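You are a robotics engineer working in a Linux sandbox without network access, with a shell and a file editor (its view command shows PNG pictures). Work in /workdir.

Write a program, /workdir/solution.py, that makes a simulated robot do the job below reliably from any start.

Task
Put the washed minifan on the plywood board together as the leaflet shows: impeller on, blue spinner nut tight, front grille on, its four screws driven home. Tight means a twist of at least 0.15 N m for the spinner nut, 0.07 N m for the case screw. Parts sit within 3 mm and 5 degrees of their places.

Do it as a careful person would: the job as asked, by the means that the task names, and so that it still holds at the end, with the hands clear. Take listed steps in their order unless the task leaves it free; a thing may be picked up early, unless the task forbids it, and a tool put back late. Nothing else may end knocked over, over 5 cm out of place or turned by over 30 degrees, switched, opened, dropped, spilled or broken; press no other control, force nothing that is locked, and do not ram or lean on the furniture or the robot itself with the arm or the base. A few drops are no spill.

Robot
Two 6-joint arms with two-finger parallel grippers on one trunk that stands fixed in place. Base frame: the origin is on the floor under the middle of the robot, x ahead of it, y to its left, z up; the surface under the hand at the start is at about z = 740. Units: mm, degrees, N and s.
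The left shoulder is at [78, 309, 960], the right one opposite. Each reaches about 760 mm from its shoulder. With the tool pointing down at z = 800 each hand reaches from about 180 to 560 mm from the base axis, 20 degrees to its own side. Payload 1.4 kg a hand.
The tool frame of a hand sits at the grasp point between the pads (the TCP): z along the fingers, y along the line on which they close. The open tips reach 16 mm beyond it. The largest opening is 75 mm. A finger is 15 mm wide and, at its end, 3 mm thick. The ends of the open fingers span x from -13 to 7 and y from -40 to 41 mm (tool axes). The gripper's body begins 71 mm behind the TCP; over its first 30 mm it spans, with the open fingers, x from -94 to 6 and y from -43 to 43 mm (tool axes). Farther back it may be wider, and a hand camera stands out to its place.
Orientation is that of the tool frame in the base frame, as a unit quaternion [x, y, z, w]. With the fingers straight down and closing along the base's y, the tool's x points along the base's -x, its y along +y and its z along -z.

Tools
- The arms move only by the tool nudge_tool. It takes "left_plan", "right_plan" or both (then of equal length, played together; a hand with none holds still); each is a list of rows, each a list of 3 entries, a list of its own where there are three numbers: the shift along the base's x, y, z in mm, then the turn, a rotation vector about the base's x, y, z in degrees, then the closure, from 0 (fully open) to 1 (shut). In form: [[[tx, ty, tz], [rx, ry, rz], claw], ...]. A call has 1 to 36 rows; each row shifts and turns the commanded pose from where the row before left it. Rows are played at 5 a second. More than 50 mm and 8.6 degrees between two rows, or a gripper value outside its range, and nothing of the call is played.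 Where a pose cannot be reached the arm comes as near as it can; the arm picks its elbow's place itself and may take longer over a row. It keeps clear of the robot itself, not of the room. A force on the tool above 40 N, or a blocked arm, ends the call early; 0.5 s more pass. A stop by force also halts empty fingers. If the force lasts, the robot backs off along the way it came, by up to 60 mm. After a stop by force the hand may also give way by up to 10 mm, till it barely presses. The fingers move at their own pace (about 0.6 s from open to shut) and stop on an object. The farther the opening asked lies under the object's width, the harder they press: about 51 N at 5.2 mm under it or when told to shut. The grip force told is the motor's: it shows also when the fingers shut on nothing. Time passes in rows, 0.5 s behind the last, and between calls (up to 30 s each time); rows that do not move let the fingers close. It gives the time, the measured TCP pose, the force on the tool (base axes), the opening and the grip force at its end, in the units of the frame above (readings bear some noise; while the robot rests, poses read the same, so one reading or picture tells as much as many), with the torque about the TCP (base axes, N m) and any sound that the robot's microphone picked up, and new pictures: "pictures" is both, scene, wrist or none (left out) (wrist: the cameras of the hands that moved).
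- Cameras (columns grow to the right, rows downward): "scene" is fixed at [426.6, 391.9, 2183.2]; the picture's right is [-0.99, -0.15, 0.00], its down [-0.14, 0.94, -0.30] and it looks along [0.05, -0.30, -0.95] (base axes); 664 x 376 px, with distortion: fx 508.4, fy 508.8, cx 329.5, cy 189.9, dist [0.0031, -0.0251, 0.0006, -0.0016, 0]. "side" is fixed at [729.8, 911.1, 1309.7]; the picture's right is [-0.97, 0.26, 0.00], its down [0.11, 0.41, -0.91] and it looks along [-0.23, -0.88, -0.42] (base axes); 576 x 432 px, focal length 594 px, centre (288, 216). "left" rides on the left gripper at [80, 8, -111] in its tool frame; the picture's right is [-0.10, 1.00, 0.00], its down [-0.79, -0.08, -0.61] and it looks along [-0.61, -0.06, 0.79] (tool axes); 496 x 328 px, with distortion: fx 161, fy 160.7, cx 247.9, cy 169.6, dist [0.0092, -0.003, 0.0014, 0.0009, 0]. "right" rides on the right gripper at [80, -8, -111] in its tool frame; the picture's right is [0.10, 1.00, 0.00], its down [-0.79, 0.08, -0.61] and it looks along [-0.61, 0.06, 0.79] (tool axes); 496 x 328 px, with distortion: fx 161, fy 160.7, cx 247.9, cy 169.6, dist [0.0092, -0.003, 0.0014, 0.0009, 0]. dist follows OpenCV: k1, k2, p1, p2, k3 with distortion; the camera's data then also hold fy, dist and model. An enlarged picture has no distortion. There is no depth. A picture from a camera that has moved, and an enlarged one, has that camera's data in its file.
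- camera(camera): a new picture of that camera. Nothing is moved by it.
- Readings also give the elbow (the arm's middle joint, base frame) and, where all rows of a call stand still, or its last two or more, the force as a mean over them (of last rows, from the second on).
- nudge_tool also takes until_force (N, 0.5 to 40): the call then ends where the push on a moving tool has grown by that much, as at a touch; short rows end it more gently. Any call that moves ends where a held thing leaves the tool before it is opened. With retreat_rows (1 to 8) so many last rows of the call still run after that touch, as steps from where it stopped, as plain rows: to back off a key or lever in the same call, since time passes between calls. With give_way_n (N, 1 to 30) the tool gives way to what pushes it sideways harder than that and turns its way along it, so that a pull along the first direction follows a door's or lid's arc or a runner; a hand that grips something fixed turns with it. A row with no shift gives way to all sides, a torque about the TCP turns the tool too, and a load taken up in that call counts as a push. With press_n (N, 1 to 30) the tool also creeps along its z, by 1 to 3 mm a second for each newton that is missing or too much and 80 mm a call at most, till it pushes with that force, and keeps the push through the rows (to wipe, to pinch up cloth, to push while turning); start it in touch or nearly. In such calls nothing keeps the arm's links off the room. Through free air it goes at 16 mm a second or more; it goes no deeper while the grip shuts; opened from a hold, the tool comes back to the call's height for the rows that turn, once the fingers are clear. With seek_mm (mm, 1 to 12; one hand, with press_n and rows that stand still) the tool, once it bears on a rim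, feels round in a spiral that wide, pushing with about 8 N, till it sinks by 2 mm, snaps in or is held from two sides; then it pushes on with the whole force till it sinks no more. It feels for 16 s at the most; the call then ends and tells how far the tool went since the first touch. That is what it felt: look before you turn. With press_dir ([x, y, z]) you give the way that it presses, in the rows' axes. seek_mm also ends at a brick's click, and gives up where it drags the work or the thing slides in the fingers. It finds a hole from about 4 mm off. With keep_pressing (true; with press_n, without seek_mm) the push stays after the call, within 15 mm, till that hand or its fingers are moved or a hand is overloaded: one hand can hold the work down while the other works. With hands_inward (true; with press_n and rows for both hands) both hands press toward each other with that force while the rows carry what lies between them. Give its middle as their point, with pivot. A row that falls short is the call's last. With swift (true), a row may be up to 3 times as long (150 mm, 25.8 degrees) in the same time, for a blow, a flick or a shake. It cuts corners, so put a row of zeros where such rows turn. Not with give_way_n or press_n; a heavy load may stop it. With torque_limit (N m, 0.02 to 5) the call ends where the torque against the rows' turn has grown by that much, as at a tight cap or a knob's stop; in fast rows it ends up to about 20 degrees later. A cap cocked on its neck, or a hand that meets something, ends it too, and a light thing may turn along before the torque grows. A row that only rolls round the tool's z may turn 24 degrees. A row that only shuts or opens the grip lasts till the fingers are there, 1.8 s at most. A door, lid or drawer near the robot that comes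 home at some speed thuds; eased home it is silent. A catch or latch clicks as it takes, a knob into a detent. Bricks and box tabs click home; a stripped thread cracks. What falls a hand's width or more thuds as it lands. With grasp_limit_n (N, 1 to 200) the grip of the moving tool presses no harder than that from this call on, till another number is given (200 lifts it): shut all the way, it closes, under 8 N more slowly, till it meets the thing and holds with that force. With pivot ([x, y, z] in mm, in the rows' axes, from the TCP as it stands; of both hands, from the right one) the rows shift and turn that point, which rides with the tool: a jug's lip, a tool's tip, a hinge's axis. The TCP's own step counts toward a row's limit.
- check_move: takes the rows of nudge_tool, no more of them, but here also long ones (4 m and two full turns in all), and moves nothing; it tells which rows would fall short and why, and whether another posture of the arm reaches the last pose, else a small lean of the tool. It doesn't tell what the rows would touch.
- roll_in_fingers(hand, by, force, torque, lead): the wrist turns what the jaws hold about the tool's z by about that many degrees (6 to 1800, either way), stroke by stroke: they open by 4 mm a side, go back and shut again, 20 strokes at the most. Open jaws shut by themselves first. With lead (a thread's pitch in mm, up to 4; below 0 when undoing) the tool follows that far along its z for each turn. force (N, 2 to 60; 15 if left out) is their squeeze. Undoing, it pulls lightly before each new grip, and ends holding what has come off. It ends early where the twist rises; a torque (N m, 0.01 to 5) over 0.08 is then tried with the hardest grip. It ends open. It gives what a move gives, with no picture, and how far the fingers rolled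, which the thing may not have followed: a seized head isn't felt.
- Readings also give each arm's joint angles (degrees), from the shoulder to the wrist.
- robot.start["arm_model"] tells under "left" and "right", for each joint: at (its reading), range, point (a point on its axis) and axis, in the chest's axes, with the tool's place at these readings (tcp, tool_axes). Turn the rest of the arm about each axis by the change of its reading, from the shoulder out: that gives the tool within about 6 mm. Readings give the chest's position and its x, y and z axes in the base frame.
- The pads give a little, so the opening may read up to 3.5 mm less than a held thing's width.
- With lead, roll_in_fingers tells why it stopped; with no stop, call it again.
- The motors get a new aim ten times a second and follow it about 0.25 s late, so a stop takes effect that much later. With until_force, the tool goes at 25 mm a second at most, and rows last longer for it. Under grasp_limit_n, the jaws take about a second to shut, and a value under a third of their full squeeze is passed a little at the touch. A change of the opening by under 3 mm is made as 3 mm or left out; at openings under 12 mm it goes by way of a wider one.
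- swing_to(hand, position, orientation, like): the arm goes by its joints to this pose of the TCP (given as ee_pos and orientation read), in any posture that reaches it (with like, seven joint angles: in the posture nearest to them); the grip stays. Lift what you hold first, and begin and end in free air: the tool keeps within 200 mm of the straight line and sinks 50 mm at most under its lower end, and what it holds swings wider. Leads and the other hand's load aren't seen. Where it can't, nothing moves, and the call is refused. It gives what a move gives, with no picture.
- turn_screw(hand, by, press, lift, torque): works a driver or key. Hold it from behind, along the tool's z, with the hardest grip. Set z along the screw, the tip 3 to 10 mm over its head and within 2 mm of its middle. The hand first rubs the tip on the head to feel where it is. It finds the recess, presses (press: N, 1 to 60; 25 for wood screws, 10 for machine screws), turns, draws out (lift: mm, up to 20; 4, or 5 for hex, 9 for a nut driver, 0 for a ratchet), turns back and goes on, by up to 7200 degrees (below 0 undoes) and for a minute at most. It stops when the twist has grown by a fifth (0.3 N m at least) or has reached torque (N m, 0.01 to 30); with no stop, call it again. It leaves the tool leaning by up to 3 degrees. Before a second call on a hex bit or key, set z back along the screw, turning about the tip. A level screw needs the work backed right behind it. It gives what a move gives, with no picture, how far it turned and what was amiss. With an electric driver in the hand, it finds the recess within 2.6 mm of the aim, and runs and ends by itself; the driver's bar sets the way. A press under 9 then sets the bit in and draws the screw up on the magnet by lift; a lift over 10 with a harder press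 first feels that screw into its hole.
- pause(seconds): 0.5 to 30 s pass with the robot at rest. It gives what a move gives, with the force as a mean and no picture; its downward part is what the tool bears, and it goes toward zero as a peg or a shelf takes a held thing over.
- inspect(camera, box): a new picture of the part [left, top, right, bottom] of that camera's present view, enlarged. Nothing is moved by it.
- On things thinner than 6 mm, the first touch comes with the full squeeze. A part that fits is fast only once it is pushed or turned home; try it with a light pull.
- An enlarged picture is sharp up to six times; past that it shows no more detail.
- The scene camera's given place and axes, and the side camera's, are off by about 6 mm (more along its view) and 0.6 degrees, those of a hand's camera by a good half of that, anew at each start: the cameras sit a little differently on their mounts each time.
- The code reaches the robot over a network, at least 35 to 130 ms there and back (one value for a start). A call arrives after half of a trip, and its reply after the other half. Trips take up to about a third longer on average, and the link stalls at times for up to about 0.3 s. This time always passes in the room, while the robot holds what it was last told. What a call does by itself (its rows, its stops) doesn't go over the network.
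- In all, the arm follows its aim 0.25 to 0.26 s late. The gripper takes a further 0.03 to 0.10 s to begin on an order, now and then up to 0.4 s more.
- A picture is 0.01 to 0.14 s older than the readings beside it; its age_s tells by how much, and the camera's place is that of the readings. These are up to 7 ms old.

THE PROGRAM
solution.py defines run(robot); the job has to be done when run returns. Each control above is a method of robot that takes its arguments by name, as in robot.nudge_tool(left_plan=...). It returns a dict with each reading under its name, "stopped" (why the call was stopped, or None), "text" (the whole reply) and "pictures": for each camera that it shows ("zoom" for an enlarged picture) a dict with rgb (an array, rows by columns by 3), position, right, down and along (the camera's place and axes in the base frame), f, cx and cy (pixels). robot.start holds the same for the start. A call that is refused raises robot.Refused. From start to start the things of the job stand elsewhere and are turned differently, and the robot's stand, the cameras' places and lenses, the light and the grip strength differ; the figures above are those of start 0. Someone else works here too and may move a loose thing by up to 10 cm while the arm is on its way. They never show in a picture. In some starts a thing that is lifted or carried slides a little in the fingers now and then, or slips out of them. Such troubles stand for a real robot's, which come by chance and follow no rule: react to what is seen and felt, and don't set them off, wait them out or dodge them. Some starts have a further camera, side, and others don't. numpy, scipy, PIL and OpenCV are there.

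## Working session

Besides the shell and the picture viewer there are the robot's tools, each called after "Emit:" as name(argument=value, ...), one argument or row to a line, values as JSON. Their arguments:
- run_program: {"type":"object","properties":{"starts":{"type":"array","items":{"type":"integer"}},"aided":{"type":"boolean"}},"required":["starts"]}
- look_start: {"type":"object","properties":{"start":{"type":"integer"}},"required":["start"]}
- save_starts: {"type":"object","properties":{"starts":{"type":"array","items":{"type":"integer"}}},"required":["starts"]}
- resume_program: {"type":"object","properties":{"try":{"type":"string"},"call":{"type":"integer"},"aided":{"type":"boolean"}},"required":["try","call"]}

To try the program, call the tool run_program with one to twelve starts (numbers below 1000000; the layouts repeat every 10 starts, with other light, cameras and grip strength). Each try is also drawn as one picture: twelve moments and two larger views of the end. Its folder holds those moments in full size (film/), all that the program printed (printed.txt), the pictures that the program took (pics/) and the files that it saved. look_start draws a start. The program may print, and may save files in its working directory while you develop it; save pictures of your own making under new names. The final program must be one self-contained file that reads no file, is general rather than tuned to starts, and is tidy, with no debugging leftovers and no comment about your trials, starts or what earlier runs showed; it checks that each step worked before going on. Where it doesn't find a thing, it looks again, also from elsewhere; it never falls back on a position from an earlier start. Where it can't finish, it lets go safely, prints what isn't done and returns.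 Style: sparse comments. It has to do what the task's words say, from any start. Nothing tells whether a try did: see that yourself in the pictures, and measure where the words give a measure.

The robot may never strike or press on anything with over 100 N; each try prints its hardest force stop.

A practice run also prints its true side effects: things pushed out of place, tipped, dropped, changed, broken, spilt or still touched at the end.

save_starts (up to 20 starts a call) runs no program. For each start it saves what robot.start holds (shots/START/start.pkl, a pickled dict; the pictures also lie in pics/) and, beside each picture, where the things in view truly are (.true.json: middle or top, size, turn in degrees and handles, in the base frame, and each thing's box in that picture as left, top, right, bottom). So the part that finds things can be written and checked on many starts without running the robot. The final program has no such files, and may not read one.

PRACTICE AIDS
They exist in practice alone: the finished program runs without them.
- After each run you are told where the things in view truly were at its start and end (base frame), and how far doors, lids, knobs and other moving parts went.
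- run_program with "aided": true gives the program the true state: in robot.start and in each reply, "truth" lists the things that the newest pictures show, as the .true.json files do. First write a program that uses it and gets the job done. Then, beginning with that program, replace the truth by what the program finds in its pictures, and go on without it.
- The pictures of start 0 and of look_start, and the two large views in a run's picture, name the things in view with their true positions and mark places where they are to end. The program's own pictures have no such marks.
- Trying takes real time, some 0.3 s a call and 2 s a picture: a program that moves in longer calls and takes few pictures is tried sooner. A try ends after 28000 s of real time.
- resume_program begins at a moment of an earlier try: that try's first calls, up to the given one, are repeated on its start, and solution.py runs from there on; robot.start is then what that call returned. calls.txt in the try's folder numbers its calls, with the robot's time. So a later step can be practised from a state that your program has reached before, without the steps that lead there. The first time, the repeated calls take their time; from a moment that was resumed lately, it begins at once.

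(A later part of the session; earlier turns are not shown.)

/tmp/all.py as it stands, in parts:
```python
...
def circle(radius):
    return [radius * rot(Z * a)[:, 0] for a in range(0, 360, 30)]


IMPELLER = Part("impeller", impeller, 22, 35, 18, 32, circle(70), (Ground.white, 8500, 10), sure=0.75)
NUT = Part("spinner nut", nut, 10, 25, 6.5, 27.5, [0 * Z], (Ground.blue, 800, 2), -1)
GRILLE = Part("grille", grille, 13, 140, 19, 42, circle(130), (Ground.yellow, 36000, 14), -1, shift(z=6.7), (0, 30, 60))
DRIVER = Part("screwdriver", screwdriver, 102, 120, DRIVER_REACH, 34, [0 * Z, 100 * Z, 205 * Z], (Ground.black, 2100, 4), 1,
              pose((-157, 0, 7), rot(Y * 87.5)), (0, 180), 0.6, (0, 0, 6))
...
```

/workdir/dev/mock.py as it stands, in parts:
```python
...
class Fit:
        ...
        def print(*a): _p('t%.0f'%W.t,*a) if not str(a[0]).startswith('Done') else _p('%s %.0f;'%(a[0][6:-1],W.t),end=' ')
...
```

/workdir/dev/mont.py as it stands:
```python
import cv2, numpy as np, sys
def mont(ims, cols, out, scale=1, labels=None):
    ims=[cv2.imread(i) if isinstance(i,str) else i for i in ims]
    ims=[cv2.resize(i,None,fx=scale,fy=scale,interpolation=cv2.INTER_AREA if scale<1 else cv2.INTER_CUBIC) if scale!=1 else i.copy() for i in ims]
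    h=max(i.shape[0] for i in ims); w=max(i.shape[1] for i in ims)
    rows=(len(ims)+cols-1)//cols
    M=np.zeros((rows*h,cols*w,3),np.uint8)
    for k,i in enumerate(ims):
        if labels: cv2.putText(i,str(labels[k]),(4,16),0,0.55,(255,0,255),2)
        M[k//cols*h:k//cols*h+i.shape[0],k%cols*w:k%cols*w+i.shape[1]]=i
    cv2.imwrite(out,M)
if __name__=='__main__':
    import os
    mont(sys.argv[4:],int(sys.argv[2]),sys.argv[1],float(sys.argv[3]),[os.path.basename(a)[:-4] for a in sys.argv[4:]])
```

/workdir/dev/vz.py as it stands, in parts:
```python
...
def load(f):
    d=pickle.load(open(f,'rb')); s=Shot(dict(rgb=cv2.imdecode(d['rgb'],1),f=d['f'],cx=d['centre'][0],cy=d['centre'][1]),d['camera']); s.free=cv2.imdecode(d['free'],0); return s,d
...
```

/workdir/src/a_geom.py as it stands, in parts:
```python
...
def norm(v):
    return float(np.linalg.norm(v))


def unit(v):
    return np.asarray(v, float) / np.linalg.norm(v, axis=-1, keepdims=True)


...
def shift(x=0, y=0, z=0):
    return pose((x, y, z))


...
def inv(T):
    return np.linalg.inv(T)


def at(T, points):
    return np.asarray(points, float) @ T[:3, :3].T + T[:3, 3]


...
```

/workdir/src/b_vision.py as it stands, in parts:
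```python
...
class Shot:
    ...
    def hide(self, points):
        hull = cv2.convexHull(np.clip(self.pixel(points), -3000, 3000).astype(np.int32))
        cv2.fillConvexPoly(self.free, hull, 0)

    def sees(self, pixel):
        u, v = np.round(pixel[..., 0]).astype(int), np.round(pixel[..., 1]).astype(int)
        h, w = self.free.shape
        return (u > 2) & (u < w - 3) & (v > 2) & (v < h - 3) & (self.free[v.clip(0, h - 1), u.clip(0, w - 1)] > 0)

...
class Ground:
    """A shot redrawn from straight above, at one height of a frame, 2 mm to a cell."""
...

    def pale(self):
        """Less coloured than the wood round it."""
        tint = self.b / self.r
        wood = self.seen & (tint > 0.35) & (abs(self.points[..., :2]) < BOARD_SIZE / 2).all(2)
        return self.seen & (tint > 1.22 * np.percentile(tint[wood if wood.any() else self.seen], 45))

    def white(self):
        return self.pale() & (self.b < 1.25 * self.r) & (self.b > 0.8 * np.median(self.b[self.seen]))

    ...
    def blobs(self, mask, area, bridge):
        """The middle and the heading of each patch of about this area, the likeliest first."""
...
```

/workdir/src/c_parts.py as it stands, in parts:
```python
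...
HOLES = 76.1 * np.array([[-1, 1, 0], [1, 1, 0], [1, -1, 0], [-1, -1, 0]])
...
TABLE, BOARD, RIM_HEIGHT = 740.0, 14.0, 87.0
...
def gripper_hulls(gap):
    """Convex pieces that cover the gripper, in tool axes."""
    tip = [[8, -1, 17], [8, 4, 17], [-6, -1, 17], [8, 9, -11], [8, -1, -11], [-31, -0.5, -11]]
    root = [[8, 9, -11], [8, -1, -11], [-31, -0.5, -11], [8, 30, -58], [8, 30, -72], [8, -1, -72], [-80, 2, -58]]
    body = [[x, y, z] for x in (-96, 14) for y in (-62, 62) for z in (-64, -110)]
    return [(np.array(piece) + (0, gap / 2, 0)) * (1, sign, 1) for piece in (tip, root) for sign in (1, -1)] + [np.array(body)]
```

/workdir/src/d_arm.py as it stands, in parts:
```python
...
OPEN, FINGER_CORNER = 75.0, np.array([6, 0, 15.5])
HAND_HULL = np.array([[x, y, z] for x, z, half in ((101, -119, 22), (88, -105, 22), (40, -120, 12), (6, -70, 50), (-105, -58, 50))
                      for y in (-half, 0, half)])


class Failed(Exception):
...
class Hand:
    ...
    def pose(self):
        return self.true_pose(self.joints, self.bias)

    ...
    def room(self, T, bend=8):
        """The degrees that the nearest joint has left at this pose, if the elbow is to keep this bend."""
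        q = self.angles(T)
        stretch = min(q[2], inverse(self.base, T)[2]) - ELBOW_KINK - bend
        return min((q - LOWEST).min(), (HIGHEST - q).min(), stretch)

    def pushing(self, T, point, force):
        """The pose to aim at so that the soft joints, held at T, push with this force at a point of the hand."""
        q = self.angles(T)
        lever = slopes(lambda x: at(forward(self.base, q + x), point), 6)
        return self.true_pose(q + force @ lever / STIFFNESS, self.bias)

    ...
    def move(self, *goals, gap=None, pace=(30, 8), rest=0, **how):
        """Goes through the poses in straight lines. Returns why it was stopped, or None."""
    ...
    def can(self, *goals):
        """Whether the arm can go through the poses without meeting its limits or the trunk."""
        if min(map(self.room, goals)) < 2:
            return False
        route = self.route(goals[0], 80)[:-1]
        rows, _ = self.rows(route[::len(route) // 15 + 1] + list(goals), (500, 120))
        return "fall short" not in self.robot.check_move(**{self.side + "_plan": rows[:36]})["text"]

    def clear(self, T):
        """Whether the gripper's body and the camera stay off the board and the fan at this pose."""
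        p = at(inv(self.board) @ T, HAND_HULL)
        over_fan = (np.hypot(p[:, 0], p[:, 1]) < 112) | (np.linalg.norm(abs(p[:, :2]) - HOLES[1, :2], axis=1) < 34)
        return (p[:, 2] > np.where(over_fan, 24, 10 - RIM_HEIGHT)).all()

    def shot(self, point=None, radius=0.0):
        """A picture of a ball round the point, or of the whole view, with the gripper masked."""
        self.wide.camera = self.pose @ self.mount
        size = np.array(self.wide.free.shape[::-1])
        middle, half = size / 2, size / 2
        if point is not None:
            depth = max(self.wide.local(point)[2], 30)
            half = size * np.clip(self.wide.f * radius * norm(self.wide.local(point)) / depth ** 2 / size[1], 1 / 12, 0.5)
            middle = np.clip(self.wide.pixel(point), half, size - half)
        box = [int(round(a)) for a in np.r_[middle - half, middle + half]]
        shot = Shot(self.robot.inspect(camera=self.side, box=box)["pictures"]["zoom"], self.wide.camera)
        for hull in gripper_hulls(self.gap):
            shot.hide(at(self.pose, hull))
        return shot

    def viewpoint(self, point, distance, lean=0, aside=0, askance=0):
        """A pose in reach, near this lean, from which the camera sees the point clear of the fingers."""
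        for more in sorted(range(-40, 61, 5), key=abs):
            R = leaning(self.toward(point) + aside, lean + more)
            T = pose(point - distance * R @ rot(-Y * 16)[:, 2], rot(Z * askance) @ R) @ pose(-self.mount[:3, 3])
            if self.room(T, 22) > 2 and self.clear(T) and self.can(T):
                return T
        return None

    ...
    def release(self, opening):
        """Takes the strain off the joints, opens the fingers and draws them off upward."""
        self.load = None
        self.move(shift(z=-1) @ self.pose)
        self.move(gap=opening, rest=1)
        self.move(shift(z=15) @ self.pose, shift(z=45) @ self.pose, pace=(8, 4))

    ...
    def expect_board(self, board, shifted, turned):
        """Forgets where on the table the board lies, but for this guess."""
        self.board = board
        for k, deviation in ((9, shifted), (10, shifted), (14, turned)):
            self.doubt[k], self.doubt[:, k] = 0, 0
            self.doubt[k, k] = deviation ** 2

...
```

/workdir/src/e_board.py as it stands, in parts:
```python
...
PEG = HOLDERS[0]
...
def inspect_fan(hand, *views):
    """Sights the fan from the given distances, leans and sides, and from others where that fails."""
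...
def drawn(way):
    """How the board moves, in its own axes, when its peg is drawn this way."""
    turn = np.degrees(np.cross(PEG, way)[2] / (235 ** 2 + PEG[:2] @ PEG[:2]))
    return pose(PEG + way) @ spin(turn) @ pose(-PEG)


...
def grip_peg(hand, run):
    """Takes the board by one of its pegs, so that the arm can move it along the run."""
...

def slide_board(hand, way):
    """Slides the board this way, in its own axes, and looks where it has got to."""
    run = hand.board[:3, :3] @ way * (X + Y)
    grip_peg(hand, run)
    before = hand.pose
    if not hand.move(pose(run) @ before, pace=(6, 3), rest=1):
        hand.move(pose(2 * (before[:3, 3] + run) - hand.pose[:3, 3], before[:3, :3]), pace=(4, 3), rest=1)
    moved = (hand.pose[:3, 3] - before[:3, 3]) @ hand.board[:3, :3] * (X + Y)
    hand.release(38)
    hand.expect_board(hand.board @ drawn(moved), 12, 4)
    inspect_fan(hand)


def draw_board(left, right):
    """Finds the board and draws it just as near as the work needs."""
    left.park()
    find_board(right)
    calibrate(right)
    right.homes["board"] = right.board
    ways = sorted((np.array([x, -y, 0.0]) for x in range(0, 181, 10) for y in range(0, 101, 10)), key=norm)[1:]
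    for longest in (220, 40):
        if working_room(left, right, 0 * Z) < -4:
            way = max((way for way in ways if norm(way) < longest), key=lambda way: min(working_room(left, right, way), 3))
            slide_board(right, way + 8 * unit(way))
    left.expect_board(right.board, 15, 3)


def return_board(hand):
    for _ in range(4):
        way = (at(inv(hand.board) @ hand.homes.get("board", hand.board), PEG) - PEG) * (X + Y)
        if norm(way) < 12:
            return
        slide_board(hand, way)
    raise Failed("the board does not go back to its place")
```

View /workdir/v/a.png

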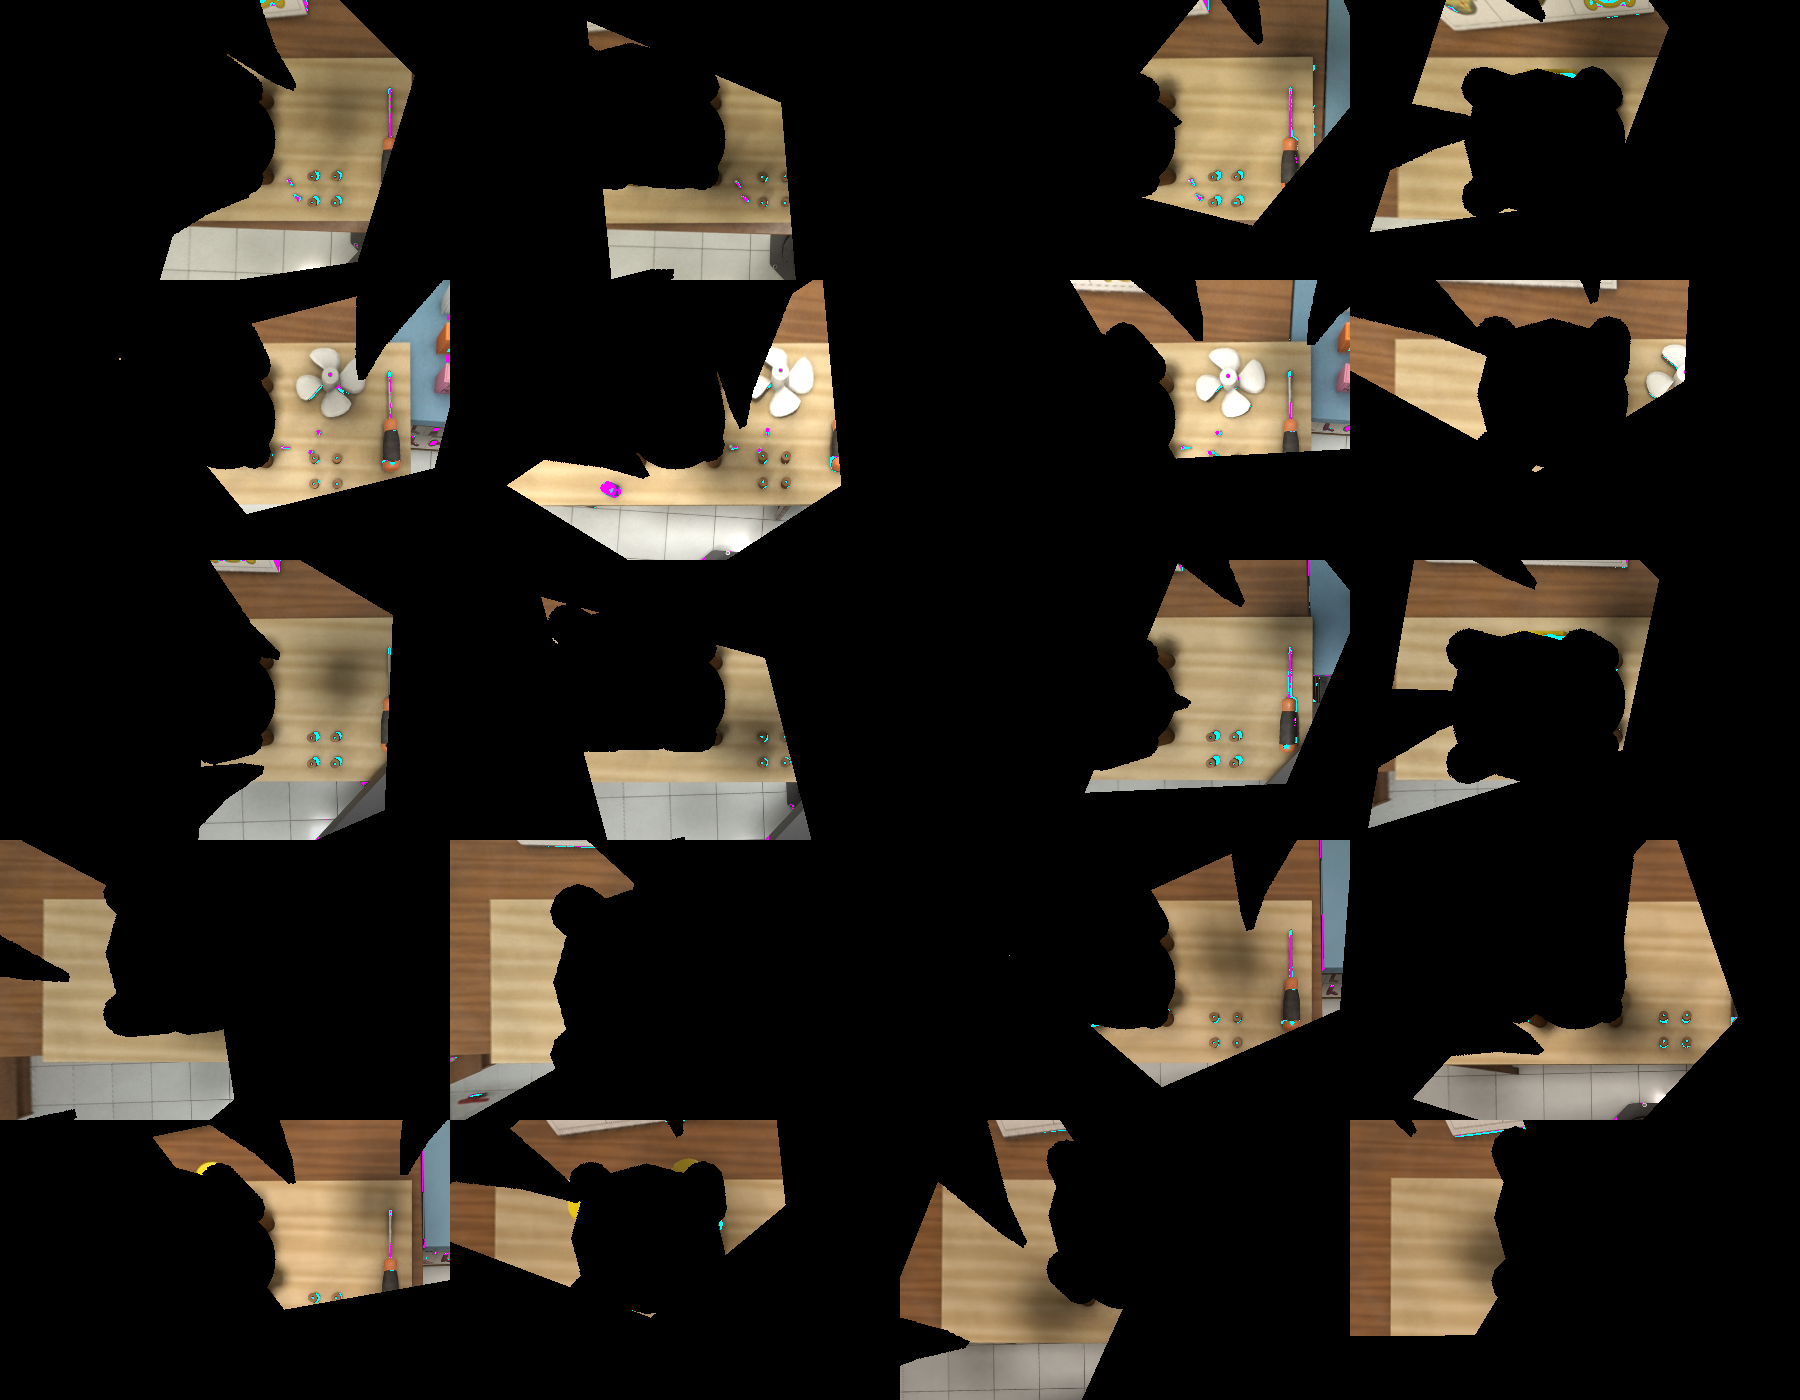

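```bash
cd /workdir && python3 - <<'E'
p='src/b_vision.py'; s=open(p).read()
s=s.replace('def pale(self):','def pale(self, by=1.22):').replace('tint > 1.22 *','tint > by *')
s=s.replace('''    def white(self):''','''    def grey(self):
        return self.pale(1.13)

    def white(self):''')
open(p,'w').write(s)
E
cat > dev/t51.py <<'E'
exec(open('/workdir/dev/vz.py').read())
for f in sorted(glob.glob('/workdir/runs/033_start1[03]/g*_-83.pkl'))[:8]+sorted(glob.glob('/workdir/runs/033_start[4567]/g*_-83.pkl')):
    s,d=load(f); b=d['meta']['board']
    for c,r in [(0*Z,102)]+[(h,29) for h in HOLES]: s.hide(at(b,[c+p+z*Z for p in circle(r) for z in (15,-40)]))
    g=Ground(s,b,-83,450,280); g.seen&=np.linalg.norm(g.points[...,:2],axis=2)>100
    o=[[p[:2].round().astype(int).tolist() for p,w in list(g.blobs(g.pale(k),100,14))[:5]] for k in (1.1,1.13,1.16)]
    if any(o): print(f[-16:],*o,sep=' | ')
# the other parts with the fan hidden
for f in sorted(glob.glob('/workdir/runs/033_start*/g*.pkl')):
    z=int(f[:-4].split('_')[-1]); part={-65:IMPELLER,-77:NUT,-67:GRILLE,-75:DRIVER}.get(z)
    if not part: continue
    s,d=load(f); b=d['meta']['board']
    for c,r in [(0*Z,102)]+[(h,29) for h in HOLES]: s.hide(at(b,[c+p+z*Z for p in circle(r) for z in (15,-40)]))
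    g=Ground(s,b,z,450,280); g.seen&=np.linalg.norm(g.points[...,:2],axis=2)>100
    print(f.split('start')[1][:7],part.name[:4],[p[:2].round().astype(int).tolist() for p,w in list(g.blobs(part.patch[0](g),*part.patch[1:]))[:3]],end='; ')
E
python3 dev/t51.py
```

```text
t10/g088_-83.pkl | [[144, -116], [128, -83]] | [[128, -83], [145, -116]] | [[129, -83], [145, -116]]
t10/g093_-83.pkl | [[126, -86], [141, -117]] | [[140, -116], [126, -86]] | [[126, -86], [141, -117]]
t10/g096_-83.pkl | [[148, -114], [132, -82]] | [[148, -114], [131, -81]] | [[148, -115], [131, -82]]
t13/g048_-83.pkl | [[188, -23], [121, -54], [172, -63]] | [[187, -23], [121, -55], [172, -63]] | [[121, -55], [187, -22], [171, -63]]
t13/g053_-83.pkl | [[170, -59], [118, -54], [186, -20]] | [[118, -54], [-260, -147], [170, -58], [186, -21], [-249, -101]] | [[186, -20], [171, -58], [115, -53]]
t13/g058_-83.pkl | [[186, -24], [170, -65]] | [[186, -24], [170, -65]] | [[170, -65], [185, -24]]
rt4/g076_-83.pkl | [[109, 267]] | [[109, 268]] | [[109, 268]]
rt4/g085_-83.pkl | [[-445, -158]] | [[-445, -157]] | [[-445, -157]]
rt5/g085_-83.pkl | [[267, -126], [182, -163]] | [] | []
rt5/g086_-83.pkl | [[-104, -150]] | [] | []
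rt5/g092_-83.pkl | [[-263, -91], [-348, -88]] | [] | []
rt5/g093_-83.pkl | [[-365, -94]] | [[-365, -93]] | []
rt5/g094_-83.pkl | [[-365, -89]] | [] | []
rt6/g078_-83.pkl | [[199, -123]] | [] | []
rt6/g082_-83.pkl | [[-360, -90]] | [] | []
rt7/g087_-83.pkl | [[322, -66]] | [[322, -66]] | [[322, -66]]
rt7/g098_-83.pkl | [[-181, 152], [-355, -90]] | [] | []
rt7/g099_-83.pkl | [[-360, -88]] | [] | []
0/g019_ impe [[220, 89], [-103, 226]]; 0/g031_ spin [[-123, -136]]; 0/g040_ gril [[-242, -5]]; 0/g084_ scre [[399, 123], [330, -54], [259, -243]]; 0/g090_ scre [[314, 96], [401, 123], [261, -244]]; 0/g260_ scre [[305, 98], [400, 110], [260, -244]]; 0/g266_ scre [[330, -57], [400, 114], [260, -245]]; 1/g016_ impe [[218, 92]]; 1/g028_ spin [[-106, -145]]; 1/g036_ gril [[-244, -4]]; 1/g044_ gril [[-237, -15]]; 1/g089_ scre [[330, -55]]; 1/g095_ scre [[311, 94]]; 1/g309_ scre [[302, 93]]; 1/g315_ scre [[329, -55]]; 1/g318_ scre []; 1/g319_ scre [[329, -56], [416, 15]]; 1/g324_ scre []; 1/g325_ scre []; 1/g326_ scre []; 10/g019 impe [[221, 75], [-137, 229]]; 10/g023 impe [[208, 77], [-139, 232]]; 10/g035 spin [[-122, -137]]; 10/g039 spin [[-125, -135]]; 10/g047 gril [[-242, -6]]; 10/g054 gril [[-234, -24]]; 13/g020 gril [[-251, -1]]; 2/g016_ impe [[412, 105], [15, -180], [416, -91]]; 2/g019_ impe [[231, 54], [410, 140], [-66, 242]]; 2/g031_ spin [[-104, -140]]; 2/g039_ gril [[-249, -4]]; 2/g082_ scre [[333, -51], [420, 22]]; 2/g089_ scre [[318, 35], [420, 23]]; 2/g094_ scre [[319, 27], [419, 23]]; 2/g245_ scre [[315, 27], [419, 24]]; 2/g252_ scre [[331, -49], [420, 22]]; 3/g019_ impe [[406, -81], [216, 67]]; 3/g021_ impe [[217, 66], [-118, 254]]; 3/g033_ spin [[-123, -136]]; 3/g041_ gril [[-251, 0]]; 4/g013_ impe [[218, 91], [312, -185]]; 4/g025_ spin [[-142, -142]]; 4/g033_ gril [[-247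, -2]]; 5/g022_ impe [[216, 90], [-125, 228], [432, 200]]; 5/g034_ spin [[-125, -136]]; 5/g042_ gril [[-212, -6]]; 6/g016_ impe [[-6, 261], [218, 82], [406, -46]]; 6/g028_ spin [[-123, -138]]; 6/g037_ gril [[-249, -6]]; 7/g016_ impe [[216, 81], [15, 266], [416, -55]]; 7/g028_ spin [[-134, -147]]; 7/g037_ gril [[-251, -3]]; 8/g016_ impe [[219, 91], [317, -189]]; 8/g028_ spin [[-124, -137]]; 8/g036_ gril [[-258, 13]]; 8/g078_ scre [[330, -56]]; 8/g084_ scre [[311, 94]]; 8/g465_ scre [[318, 85]]; 8/g470_ scre [[335, -43]]; 8/g476_ scre [[329, -56]]; 9/g016_ impe [[216, 67], [406, -63]]; 9/g028_ spin [[-124, -139], [407, 24]]; 9/g037_ gril [[-250, -7]]; 9/g078_ scre [[414, -3], [332, -53], [410, 29]]; 9/g086_ scre [[412, 0], [313, 5], [408, 30]]; 9/g228_ scre [[311, 6], [411, 11]]; 9/g234_ scre [[413, -1], [329, -53], [410, 29]]; 
```

```bash
cd /workdir && python3 - <<'E'
def sub(p,*pairs):
    s=open(p).read()
    for a,b in pairs:
        assert s.count(a)==1,(p,a,s.count(a))
        s=s.replace(a,b)
    open(p,'w').write(s)
def cut(p,a,b,new):
    s=open(p).read(); i=s.index(a); j=s.index(b,i) if b else len(s); open(p,'w').write(s[:i]+new+s[j:])
import inspect
open('dev/ed.py','w').write('''def sub(p,*pairs):
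    p='/workdir/'+p; s=open(p).read()
    for a,b in pairs:
        assert s.count(a)==1,(p,a,s.count(a))
        s=s.replace(a,b)
    open(p,'w').write(s)
def cut(p,a,b,new):
    p='/workdir/'+p; s=open(p).read(); i=s.index(a); j=s.index(b,i) if b else len(s); open(p,'w').write(s[:i]+new+s[j:])
''')
sub('src/b_vision.py',('def pale(self, by=1.22):','def pale(self):'),('tint > by *','tint > 1.17 *'),('''    def grey(self):
        return self.pale(1.13)

''',''),
('''    def sees(self, pixel):''','''    def hide_gripper(self, T, gap):
        for hull in gripper_hulls(gap):
            self.hide(at(T, hull))

    def sees(self, pixel):'''))
sub('src/d_arm.py',
('''HAND_HULL = np.array([[x, y, z] for x, z, half in ((101, -119, 22), (88, -105, 22), (40, -120, 12), (6, -70, 50), (-105, -58, 50))
                      for y in (-half, 0, half)])
''','''# The hand but for its fingertips, from the camera round to the gripper's body: x, half width, z.
HAND_PROFILE = np.array([[101, 22, -119], [88, 22, -105], [40, 12, -120], [6, 50, -70], [6, 30, -38], [6, 19, -11],
                         [-29, 14, -11], [-75, 35, -55], [-80, 50, -58], [-105, 50, -58]])
HAND_HULL = np.vstack([np.linspace(HAND_PROFILE[:-1], HAND_PROFILE[1:], 3).reshape(-1, 3) * (1, y, 1) for y in np.linspace(-1, 1, 5)])
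'''),
('''        for hull in gripper_hulls(self.gap):
            shot.hide(at(self.pose, hull))
''','''        shot.hide_gripper(self.pose, self.gap)
'''),
('''        """A pose in reach, near this lean, from which the camera sees the point clear of the fingers."""''',
'''        """A pose over the fan and off the trunk, near this lean, from which the camera sees the point clear of the fingers."""'''),
('''            if self.room(T, 22) > 2 and self.clear(T) and self.can(T):''',
'''            T = shift(max(190 - (T @ self.mount)[0, 3], 0), 0, max(self.board[2, 3] + 62 - T[2, 3], 0)) @ T
            if self.room(T, 22) > 2 and self.clear(T) and self.can(T):'''))
cut('src/d_arm.py','    def clear(self, T):','    def shot(','''    def clear(self, T):
        """Whether the hand stays off the board and the fan, with its knob, rim and ears, at this pose."""
        p = at(inv(self.board) @ T, HAND_HULL)
        r, ear = np.hypot(p[:, 0], p[:, 1]), np.linalg.norm(abs(p[:, :2]) - HOLES[1, :2], axis=1)
        zones = [(r < 70) & (self.fan is cage), r < 35, r < 108, ear < 34]
        return (p[:, 2] > np.select(zones, [-30, 35, 19, 11], 5 - RIM_HEIGHT)).all()

''')
cut('src/e_board.py','def slide_board(','def draw_board(','''def slide_board(hand, way):
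    """Slides the board this way, in its own axes, as hard as it takes, and looks where it has got to."""
    run = hand.board[:3, :3] @ way * (X + Y)
    grip_peg(hand, run)
    before, force = hand.pose, 4 * unit(run)
    for _ in range(7):
        stopped = hand.move(hand.pushing(pose(run) @ before, 0 * Z, force), pace=(6, 3), rest=1)
        moved = (hand.pose[:3, 3] - before[:3, 3]) * (X + Y)
        force += (run - moved) / 6 + 1.5 * unit(run)
        if stopped or (run - moved) @ unit(run) < 5 or norm(force) > 30:
            break
    hand.release(38)
    hand.expect_board(hand.board @ drawn(moved @ hand.board[:3, :3] * (X + Y)), 12, 4)
    inspect_fan(hand)


''')
sub('src/e_board.py',('slide_board(right, way + 8 * unit(way))','slide_board(right, way + 3 * unit(way))'))
cut('src/e_board.py','def return_board(',None,'''def return_board(hand):
    for play in (12, 12, 16, 20):
        way = (at(inv(hand.board) @ hand.homes.get("board", hand.board), PEG) - PEG) * (X + Y)
        if norm(way) < play:
            return
        slide_board(hand, way)
    raise Failed("the board does not go back to its place")
''')
E
cat dev/mock.py | head -150; cat dev/cover.py
```

```text
import sys,glob,pickle,json,time,traceback
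for f in sorted(glob.glob('/workdir/src/*.py')): exec(compile(open(f).read(),f,'exec'))
np.set_printoptions(precision=1,suppress=True,linewidth=170)
class Refused(Exception): pass
class Thing:
    def __init__(s,part,T): s.part,s.T,s.hand,s.on,s.turns=part,T,None,None,0
class World:
    Refused=Refused
    def __init__(w,n,slip=0,catch=0,blind=0,seed=0,verbose=False):
        w.start=pickle.load(open(f'/workdir/shots/{n}/start.pkl','rb')); w.rng=np.random.default_rng(seed); w.slip,w.catch,w.blind,w.v=slip,catch,blind,verbose
        th={}
        for f in glob.glob(f'/workdir/shots/{n}/pics/*.true.json'):
            for t in json.load(open(f))['things']: th[t['name']]=t
        c=th['cross screwdriver']; w.board=pose((*c['centre'][:2],841),rot(Z*(c['yaw']-90)))@shift(-325,11); w.board0=w.board
        loc=lambda name:at(inv(w.board),th[name]['centre'])*(1,1,0)-87*Z
        w.things=[Thing(IMPELLER,pose(loc('fan impeller'))),Thing(NUT,pose(loc('spinner nut'))),Thing(GRILLE,pose(loc('front grille'))@GRILLE.rest),
                  Thing(DRIVER,pose(loc('cross screwdriver')-55*Y)@spin(-90)@DRIVER.rest)]+[Thing(HELD_SCREW,pose(h+STANDING*Z)) for h in HOLDERS]
        w.imp,w.nut,w.gr,w.dr=w.things[:4]; w.screws=w.things[4:]; w.dr0=w.board@w.dr.T
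        for s in w.screws: s.on='holder'
        w.T,w.gap,w.base,w.mount,w.held,w.twist={},{},{},{},{},{}
        for s in('left','right'):
            h=Hand(w,s); w.T[s],w.gap[s],w.base[s],w.mount[s],w.held[s],w.twist[s]=h.reading,75,h.base,h.mount,None,0
        w.t=0; w.calls=0; w.pics=0; w.caught=False
    def where(w,t): return w.T[t.hand]@t.T if t.hand else w.board@t.T
    def reply(w,stopped=None,text=''):
        o=dict(stopped=stopped,text=text,time=w.t); w.calls+=1; w.t+=.1
        for s in w.T: o.update({s+'_ee_pos':w.T[s][:3,3].tolist(),s+'_orientation':Rotation.from_matrix(w.T[s][:3,:3]).as_quat().tolist(),s+'_finger_gap':w.gap[s],s+'_ft_force':[0,0,0],s+'_moment':[0,0,w.twist[s]],s+'_grasp_force':0,s+'_joint angles':[0]*7})
        return o
    def short(w,s,T):
        q=inverse(w.base[s],T)
        if norm(offset(forward(w.base[s],q),T))>1.5 or (q<LOWEST-2).any() or (q>HIGHEST+2).any(): return 'limit %s'%q
        p=at(T,HAND_HULL)
        if ((p[:,0]<np.where(p[:,2]<850,165,110))&(abs(p[:,1])<420)&(p[:,2]<1040)).any(): return 'trunk %s'%p[p[:,0].argmin()]
    def check_move(w,**k):
        (name,rows),=k.items(); s=name[:-5]; T=w.T[s]; assert 1<=len(rows)<=36
        if sum(norm(r[0]) for r in rows)>4000 or sum(norm(r[1]) for r in rows)>720: raise Refused('long')
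        for a,b,c in rows:
            T=pose(T[:3,3]+a,rot(b)@T[:3,:3])
            if w.short(s,T): return w.reply(text='fall short')
        return w.reply()
    def say(w,*a):
        if w.v: print('  t%.0f'%w.t,*a)
    def drop(w,s,fell=False):
        t=w.held[s]; w.held[s]=None; w.twist[s]=0
        if t=='peg': return
        T=inv(w.board)@w.where(t); t.hand=None; p=T[:3,3]; yaw=heading(T[:3,0])
        if t in(w.imp,w.nut,w.gr) and norm(p[:2])<4 and not fell:
            t.on='fan'; t.T=shift(z={w.imp:IMPELLER_SEAT,w.nut:max(NUT_START-t.turns,NUT_SEAT),w.gr:0}[t])@spin(yaw)
        elif t in w.screws and not fell and T[2,2]>.95 and np.linalg.norm((HOLES-p)[:,:2],axis=1).min()<3:
            t.on='hole'; t.T=pose(HOLES[np.linalg.norm((HOLES-p)[:,:2],axis=1).argmin()]+HEAD_LOOSE*Z)
            if w.rng.random()<w.catch/2: t.T=shift(4,1,4)@t.T
        elif t in w.screws and not fell and T[2,2]>.95 and np.linalg.norm((HOLDERS-p)[:,:2],axis=1).min()<3: t.on='holder'; t.T=pose(p*(1,1,0)+(STANDING-70)*Z)
        else:
            part=LYING_SCREW if t in w.screws else t.part; t.on=None; m=at(T,part.middle)
            if fell:
                m=m+w.rng.normal(0,15,3); m[:2]=unit(m[:2])*max(norm(m[:2]),215 if t is w.gr else 180)
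            if len(part.turns)==2: yaw=w.rng.uniform(0,360) if fell else heading(T[:3,2])
            if not fell and abs(m[2]+87-at(part.rest,part.middle)[2])>6: print('   !! released in the air',part.name,m)
            t.T=pose((m[0],m[1],-87-14*(abs(m[:2])>BOARD_SIZE/2).any()))@spin(yaw)@pose(-at(part.rest,part.middle)*X)@part.rest
        w.say('fell' if fell else 'released',t.part.name,t.on,t.T[:3,3])
    def nudge_tool(w,swift=False,torque_limit=None,grasp_limit_n=None,**k):
        (name,rows),=k.items(); s=name[:-5]; json.dumps(rows,allow_nan=False); assert 1<=len(rows)<=36
        for a,b,c in rows:
            if norm(a)>50*(1+2*swift) or norm(b)>8.6*(1+2*swift) or not 0<=c<=1: traceback.print_stack(limit=5); raise Refused('row %s'%[a,b,c])
        w.t+=.5; tw0=w.twist[s]
        for a,b,c in rows:
            w.t+=.2; old=w.T[s]; cmd=getattr(w,'cmd'+s,old); cmd=pose(cmd[:3,3]+a,rot(b)@cmd[:3,:3]); why=w.short(s,cmd)
            if why:
                print('   !! short',s,why,[f.name for f in traceback.extract_stack()[-7:-2]]); setattr(w,'cmd'+s,old); return w.reply(text='out of reach')
            setattr(w,'cmd'+s,cmd); w.T[s]=cmd; t=w.held[s]
            o='left' if s=='right' else 'right'; d=np.linalg.norm(at(cmd,np.vstack([HAND_HULL,[0,0,15]]))[:,None]-at(w.T[o],np.vstack([HAND_HULL,[0,0,15]])),axis=2).min()
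            if d<60: print('   !! hands near',int(d),[f.name for f in traceback.extract_stack()[-7:-2]])
            if t=='peg': w.board=w.board@drawn((cmd[:3,3]-old[:3,3])@w.board[:3,:3]*(X+Y))
            elif t:
                p=at(inv(w.board),w.where(t)[:3,3]); floor=-1e3; sc=None
                if t is w.dr:
                    for x in w.screws:
                        if norm((x.T[:3,3]-p)[:2])<(8 if getattr(w,'inrec',0) else 3): sc=x; floor=x.T[2,3]-1.5
                elif t in w.screws:
                    if np.linalg.norm((HOLES-p)[:,:2],axis=1).min()<8: floor=HEAD_LOOSE+8*w.caught
                elif norm(p[:2])<8: floor={w.imp:IMPELLER_SEAT+39*w.caught,w.nut:max(NUT_START-t.turns,NUT_SEAT)+4*w.caught,w.gr:5*w.caught}[t]
                touch=p[2]<floor; w.inrec=touch
                if touch: w.T[s]=shift(z=floor-p[2])@cmd
                if touch and sc: w.T[s]=pose(w.board[:3,:3]@((sc.T[:3,3]-p)*(X+Y)))@w.T[s]
                if p[2]>floor+6: w.caught=w.rng.random()<w.catch and t.on!='fan'
                x=sc if sc else t if t is w.nut else None; w.twist[s]=0
                if touch and x:
                    x.turns-=b[2]/360; full=5.5 if x is w.nut else 4.3/.7; w.twist[s]=min(max(x.turns-full,0)*360*.01,.5)
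                    if sc: sc.T[2,3]=max(HEAD_LOOSE-.7*x.turns,HEAD_HOME)
                    if torque_limit and w.twist[s]-tw0>torque_limit: setattr(w,'cmd'+s,w.T[s]); return w.reply('torque')
                if not touch and t.fall is not None and norm(a)>4 and p[2]>-70:
                    t.fall-=1
                    if t.fall<0: w.drop(s,True); w.gap[s]=0; return w.reply('what it held has left the tool')
            want=75*(1-c)
            if t:
                if want>w.gap[s]+1: w.drop(s); w.gap[s]=want
            else:
                if want<w.gap[s]-1:
                    q=at(inv(cmd)@w.board,PEG-6*Z)
                    if norm(q-(0,0,10))<10 and want<17: w.held[s]='peg'; want=17
                    for x in w.things:
                        q=at(inv(cmd)@w.where(x),x.part.grip)
                        if not x.hand and abs(q[1])<5 and norm(q-(0,0,10))<12 and want<x.part.width<w.gap[s]:
                            x.T=inv(cmd)@w.where(x); x.hand=s; w.held[s]=x; want=x.part.width-1.5; w.caught=False
                            x.fall=w.rng.integers(2,25) if w.rng.random()<w.slip and x.on!='fan' else None
                            if x.on!='fan': w.say('grasped',x.part.name,q)
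                w.gap[s]=want
        return w.reply()
    def inspect(w,camera,box):
        P=w.start['pictures'][camera]; C=w.T[camera]@w.mount[camera]; w.pics+=1; w.t+=.25
        assert 0<=box[0]<box[2]<=496 and 0<=box[1]<box[3]<=328,box
        k=496/(box[2]-box[0]); im=np.zeros((int((box[3]-box[1])*k),496,3),np.uint8); im[:]=(190,150,100)
        d=dict(rgb=im,position=C[:3,3],right=C[:3,0],down=C[:3,1],along=C[:3,2],f=P['f']*k,cx=(P['cx']-box[0])*k,cy=(P['cy']-box[1])*k); sh=Shot(d)
        def paint(T,r,z0,z1,col):
            p=at(T,[q+z*Z for q in circle(r) for z in(z0,z1)])
            if sh.local(p)[:,2].min()>10: cv2.fillConvexPoly(im,cv2.convexHull(np.clip(sh.pixel(p),-3e3,3e3).astype(np.int32)),col)
        paint(w.board,90,-50,0,(220,200,30)); paint(w.where(w.gr),105,5,15,(220,200,30)); paint(w.where(w.imp),52,15,25,(220,220,220)); paint(w.where(w.nut),14,0,19,(20,60,200)); paint(w.where(w.dr),16,127,190,(30,30,30))
        for s in w.screws: paint(w.where(s),3.2,0,-18,(150,150,150))
        o=w.reply(); o['pictures']=dict(zoom=d); return o
Hand.pushing=lambda s,T,p,f:pose(f/3)@T
class Fit:
    def __init__(s,shot,model,guess,doubt,tries=4):
        assert doubt.shape==(6,6) and np.isfinite(doubt).all(); w=W
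        c={cage:[w.board] if w.gr.on!='fan' else [],holders:[w.board],open_fingers:[guess],grille:[w.where(w.gr)],impeller:[w.where(w.imp)],nut:[w.where(w.nut)],driver_tip:[w.where(w.dr)],screwdriver:[w.where(w.dr)],
           head_on_ear:[w.where(x) for x in w.screws if x.on=='hole'],screw:[w.where(x) for x in w.screws],screw_in_holder:[w.where(x) for x in w.screws if x.on=='holder']}[model]
        s.pose,s.score,s.count,s.information=guess,.2,len(Edges(shot,model,guess).points),np.linalg.inv(spread(.5,.2))
        for T in c:
            a=offset(T,guess)[5]
            if model in(cage,grille): T=T@spin(a-wrap(a,90))
            elif model is not holders:
                for _ in range(3): T=T@spin(offset(T,guess)[5])
            x=offset(guess,T)
            if x@np.linalg.inv(doubt+spread(.5,.5))@x<20 and w.rng.random()>=w.blind:
                s.pose,s.count=T,len(Edges(shot,model,T).points); s.score=.9 if s.count>8 else 0
        if s.score<.5 or s.count<30: w.say('fit',model.__name__,s.score,s.count)
if __name__=='__main__':
    kw=eval('dict(%s)'%(sys.argv[2] if len(sys.argv)>2 else ''))
    for n in eval(sys.argv[1]):
        t0=time.time(); print('== start',n); W=World(n%20,**dict(dict(seed=n),**kw)); _p=print
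        def print(*a): _p('t%.0f'%W.t,*a) if not str(a[0]).startswith('Done') else _p('%s %.0f;'%(a[0][6:-1],W.t),end=' ')
        try: run(W)
        except Exception: traceback.print_exc()
        print=_p
        print('\n  sim %.0f s, %d calls, %d pics, cpu %.0f'%(W.t,W.calls,W.pics,time.time()-t0),'board',offset(W.board0,W.board),'driver',at(inv(W.dr0)@W.where(W.dr),DRIVER.middle)-DRIVER.middle,[round(float(t.T[2,3]),1) for t in W.things],flush=True)
import sys; sys.argv=['x']
src=open('/workdir/dev/mock.py').read().split("if __name__")[0]; exec(src)
for n in (0,2,4,9):
    W=World(n); L,R=Hand(W,'left'),Hand(W,'right'); draw_board(L,R); part=LYING_SCREW
    R.can=lambda *g: min(map(R.room,g))>=2 and not any(W.short('right',T) for T in g)
    print(n)
    for y in range(120,-221,-30):
        row=''
        for x in range(-120,331,30):
            if np.hypot(x,y)<115 or np.linalg.norm(abs(np.array([x,y]))-76.1)<36: row+='  #'; continue
            ok=0
            for a in range(0,180,20):
                seen=R.board@shift(x,y,-87-14*(abs(y)>165))@spin(a)@part.rest
                ok+=any(comes_down(R,lying_grip(part,turn,lean)(seen)) for lean in (0,20,35,-20) for turn in (0,180))
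            row+='%3d'%ok
        print('%4d'%y,row,flush=True)
```

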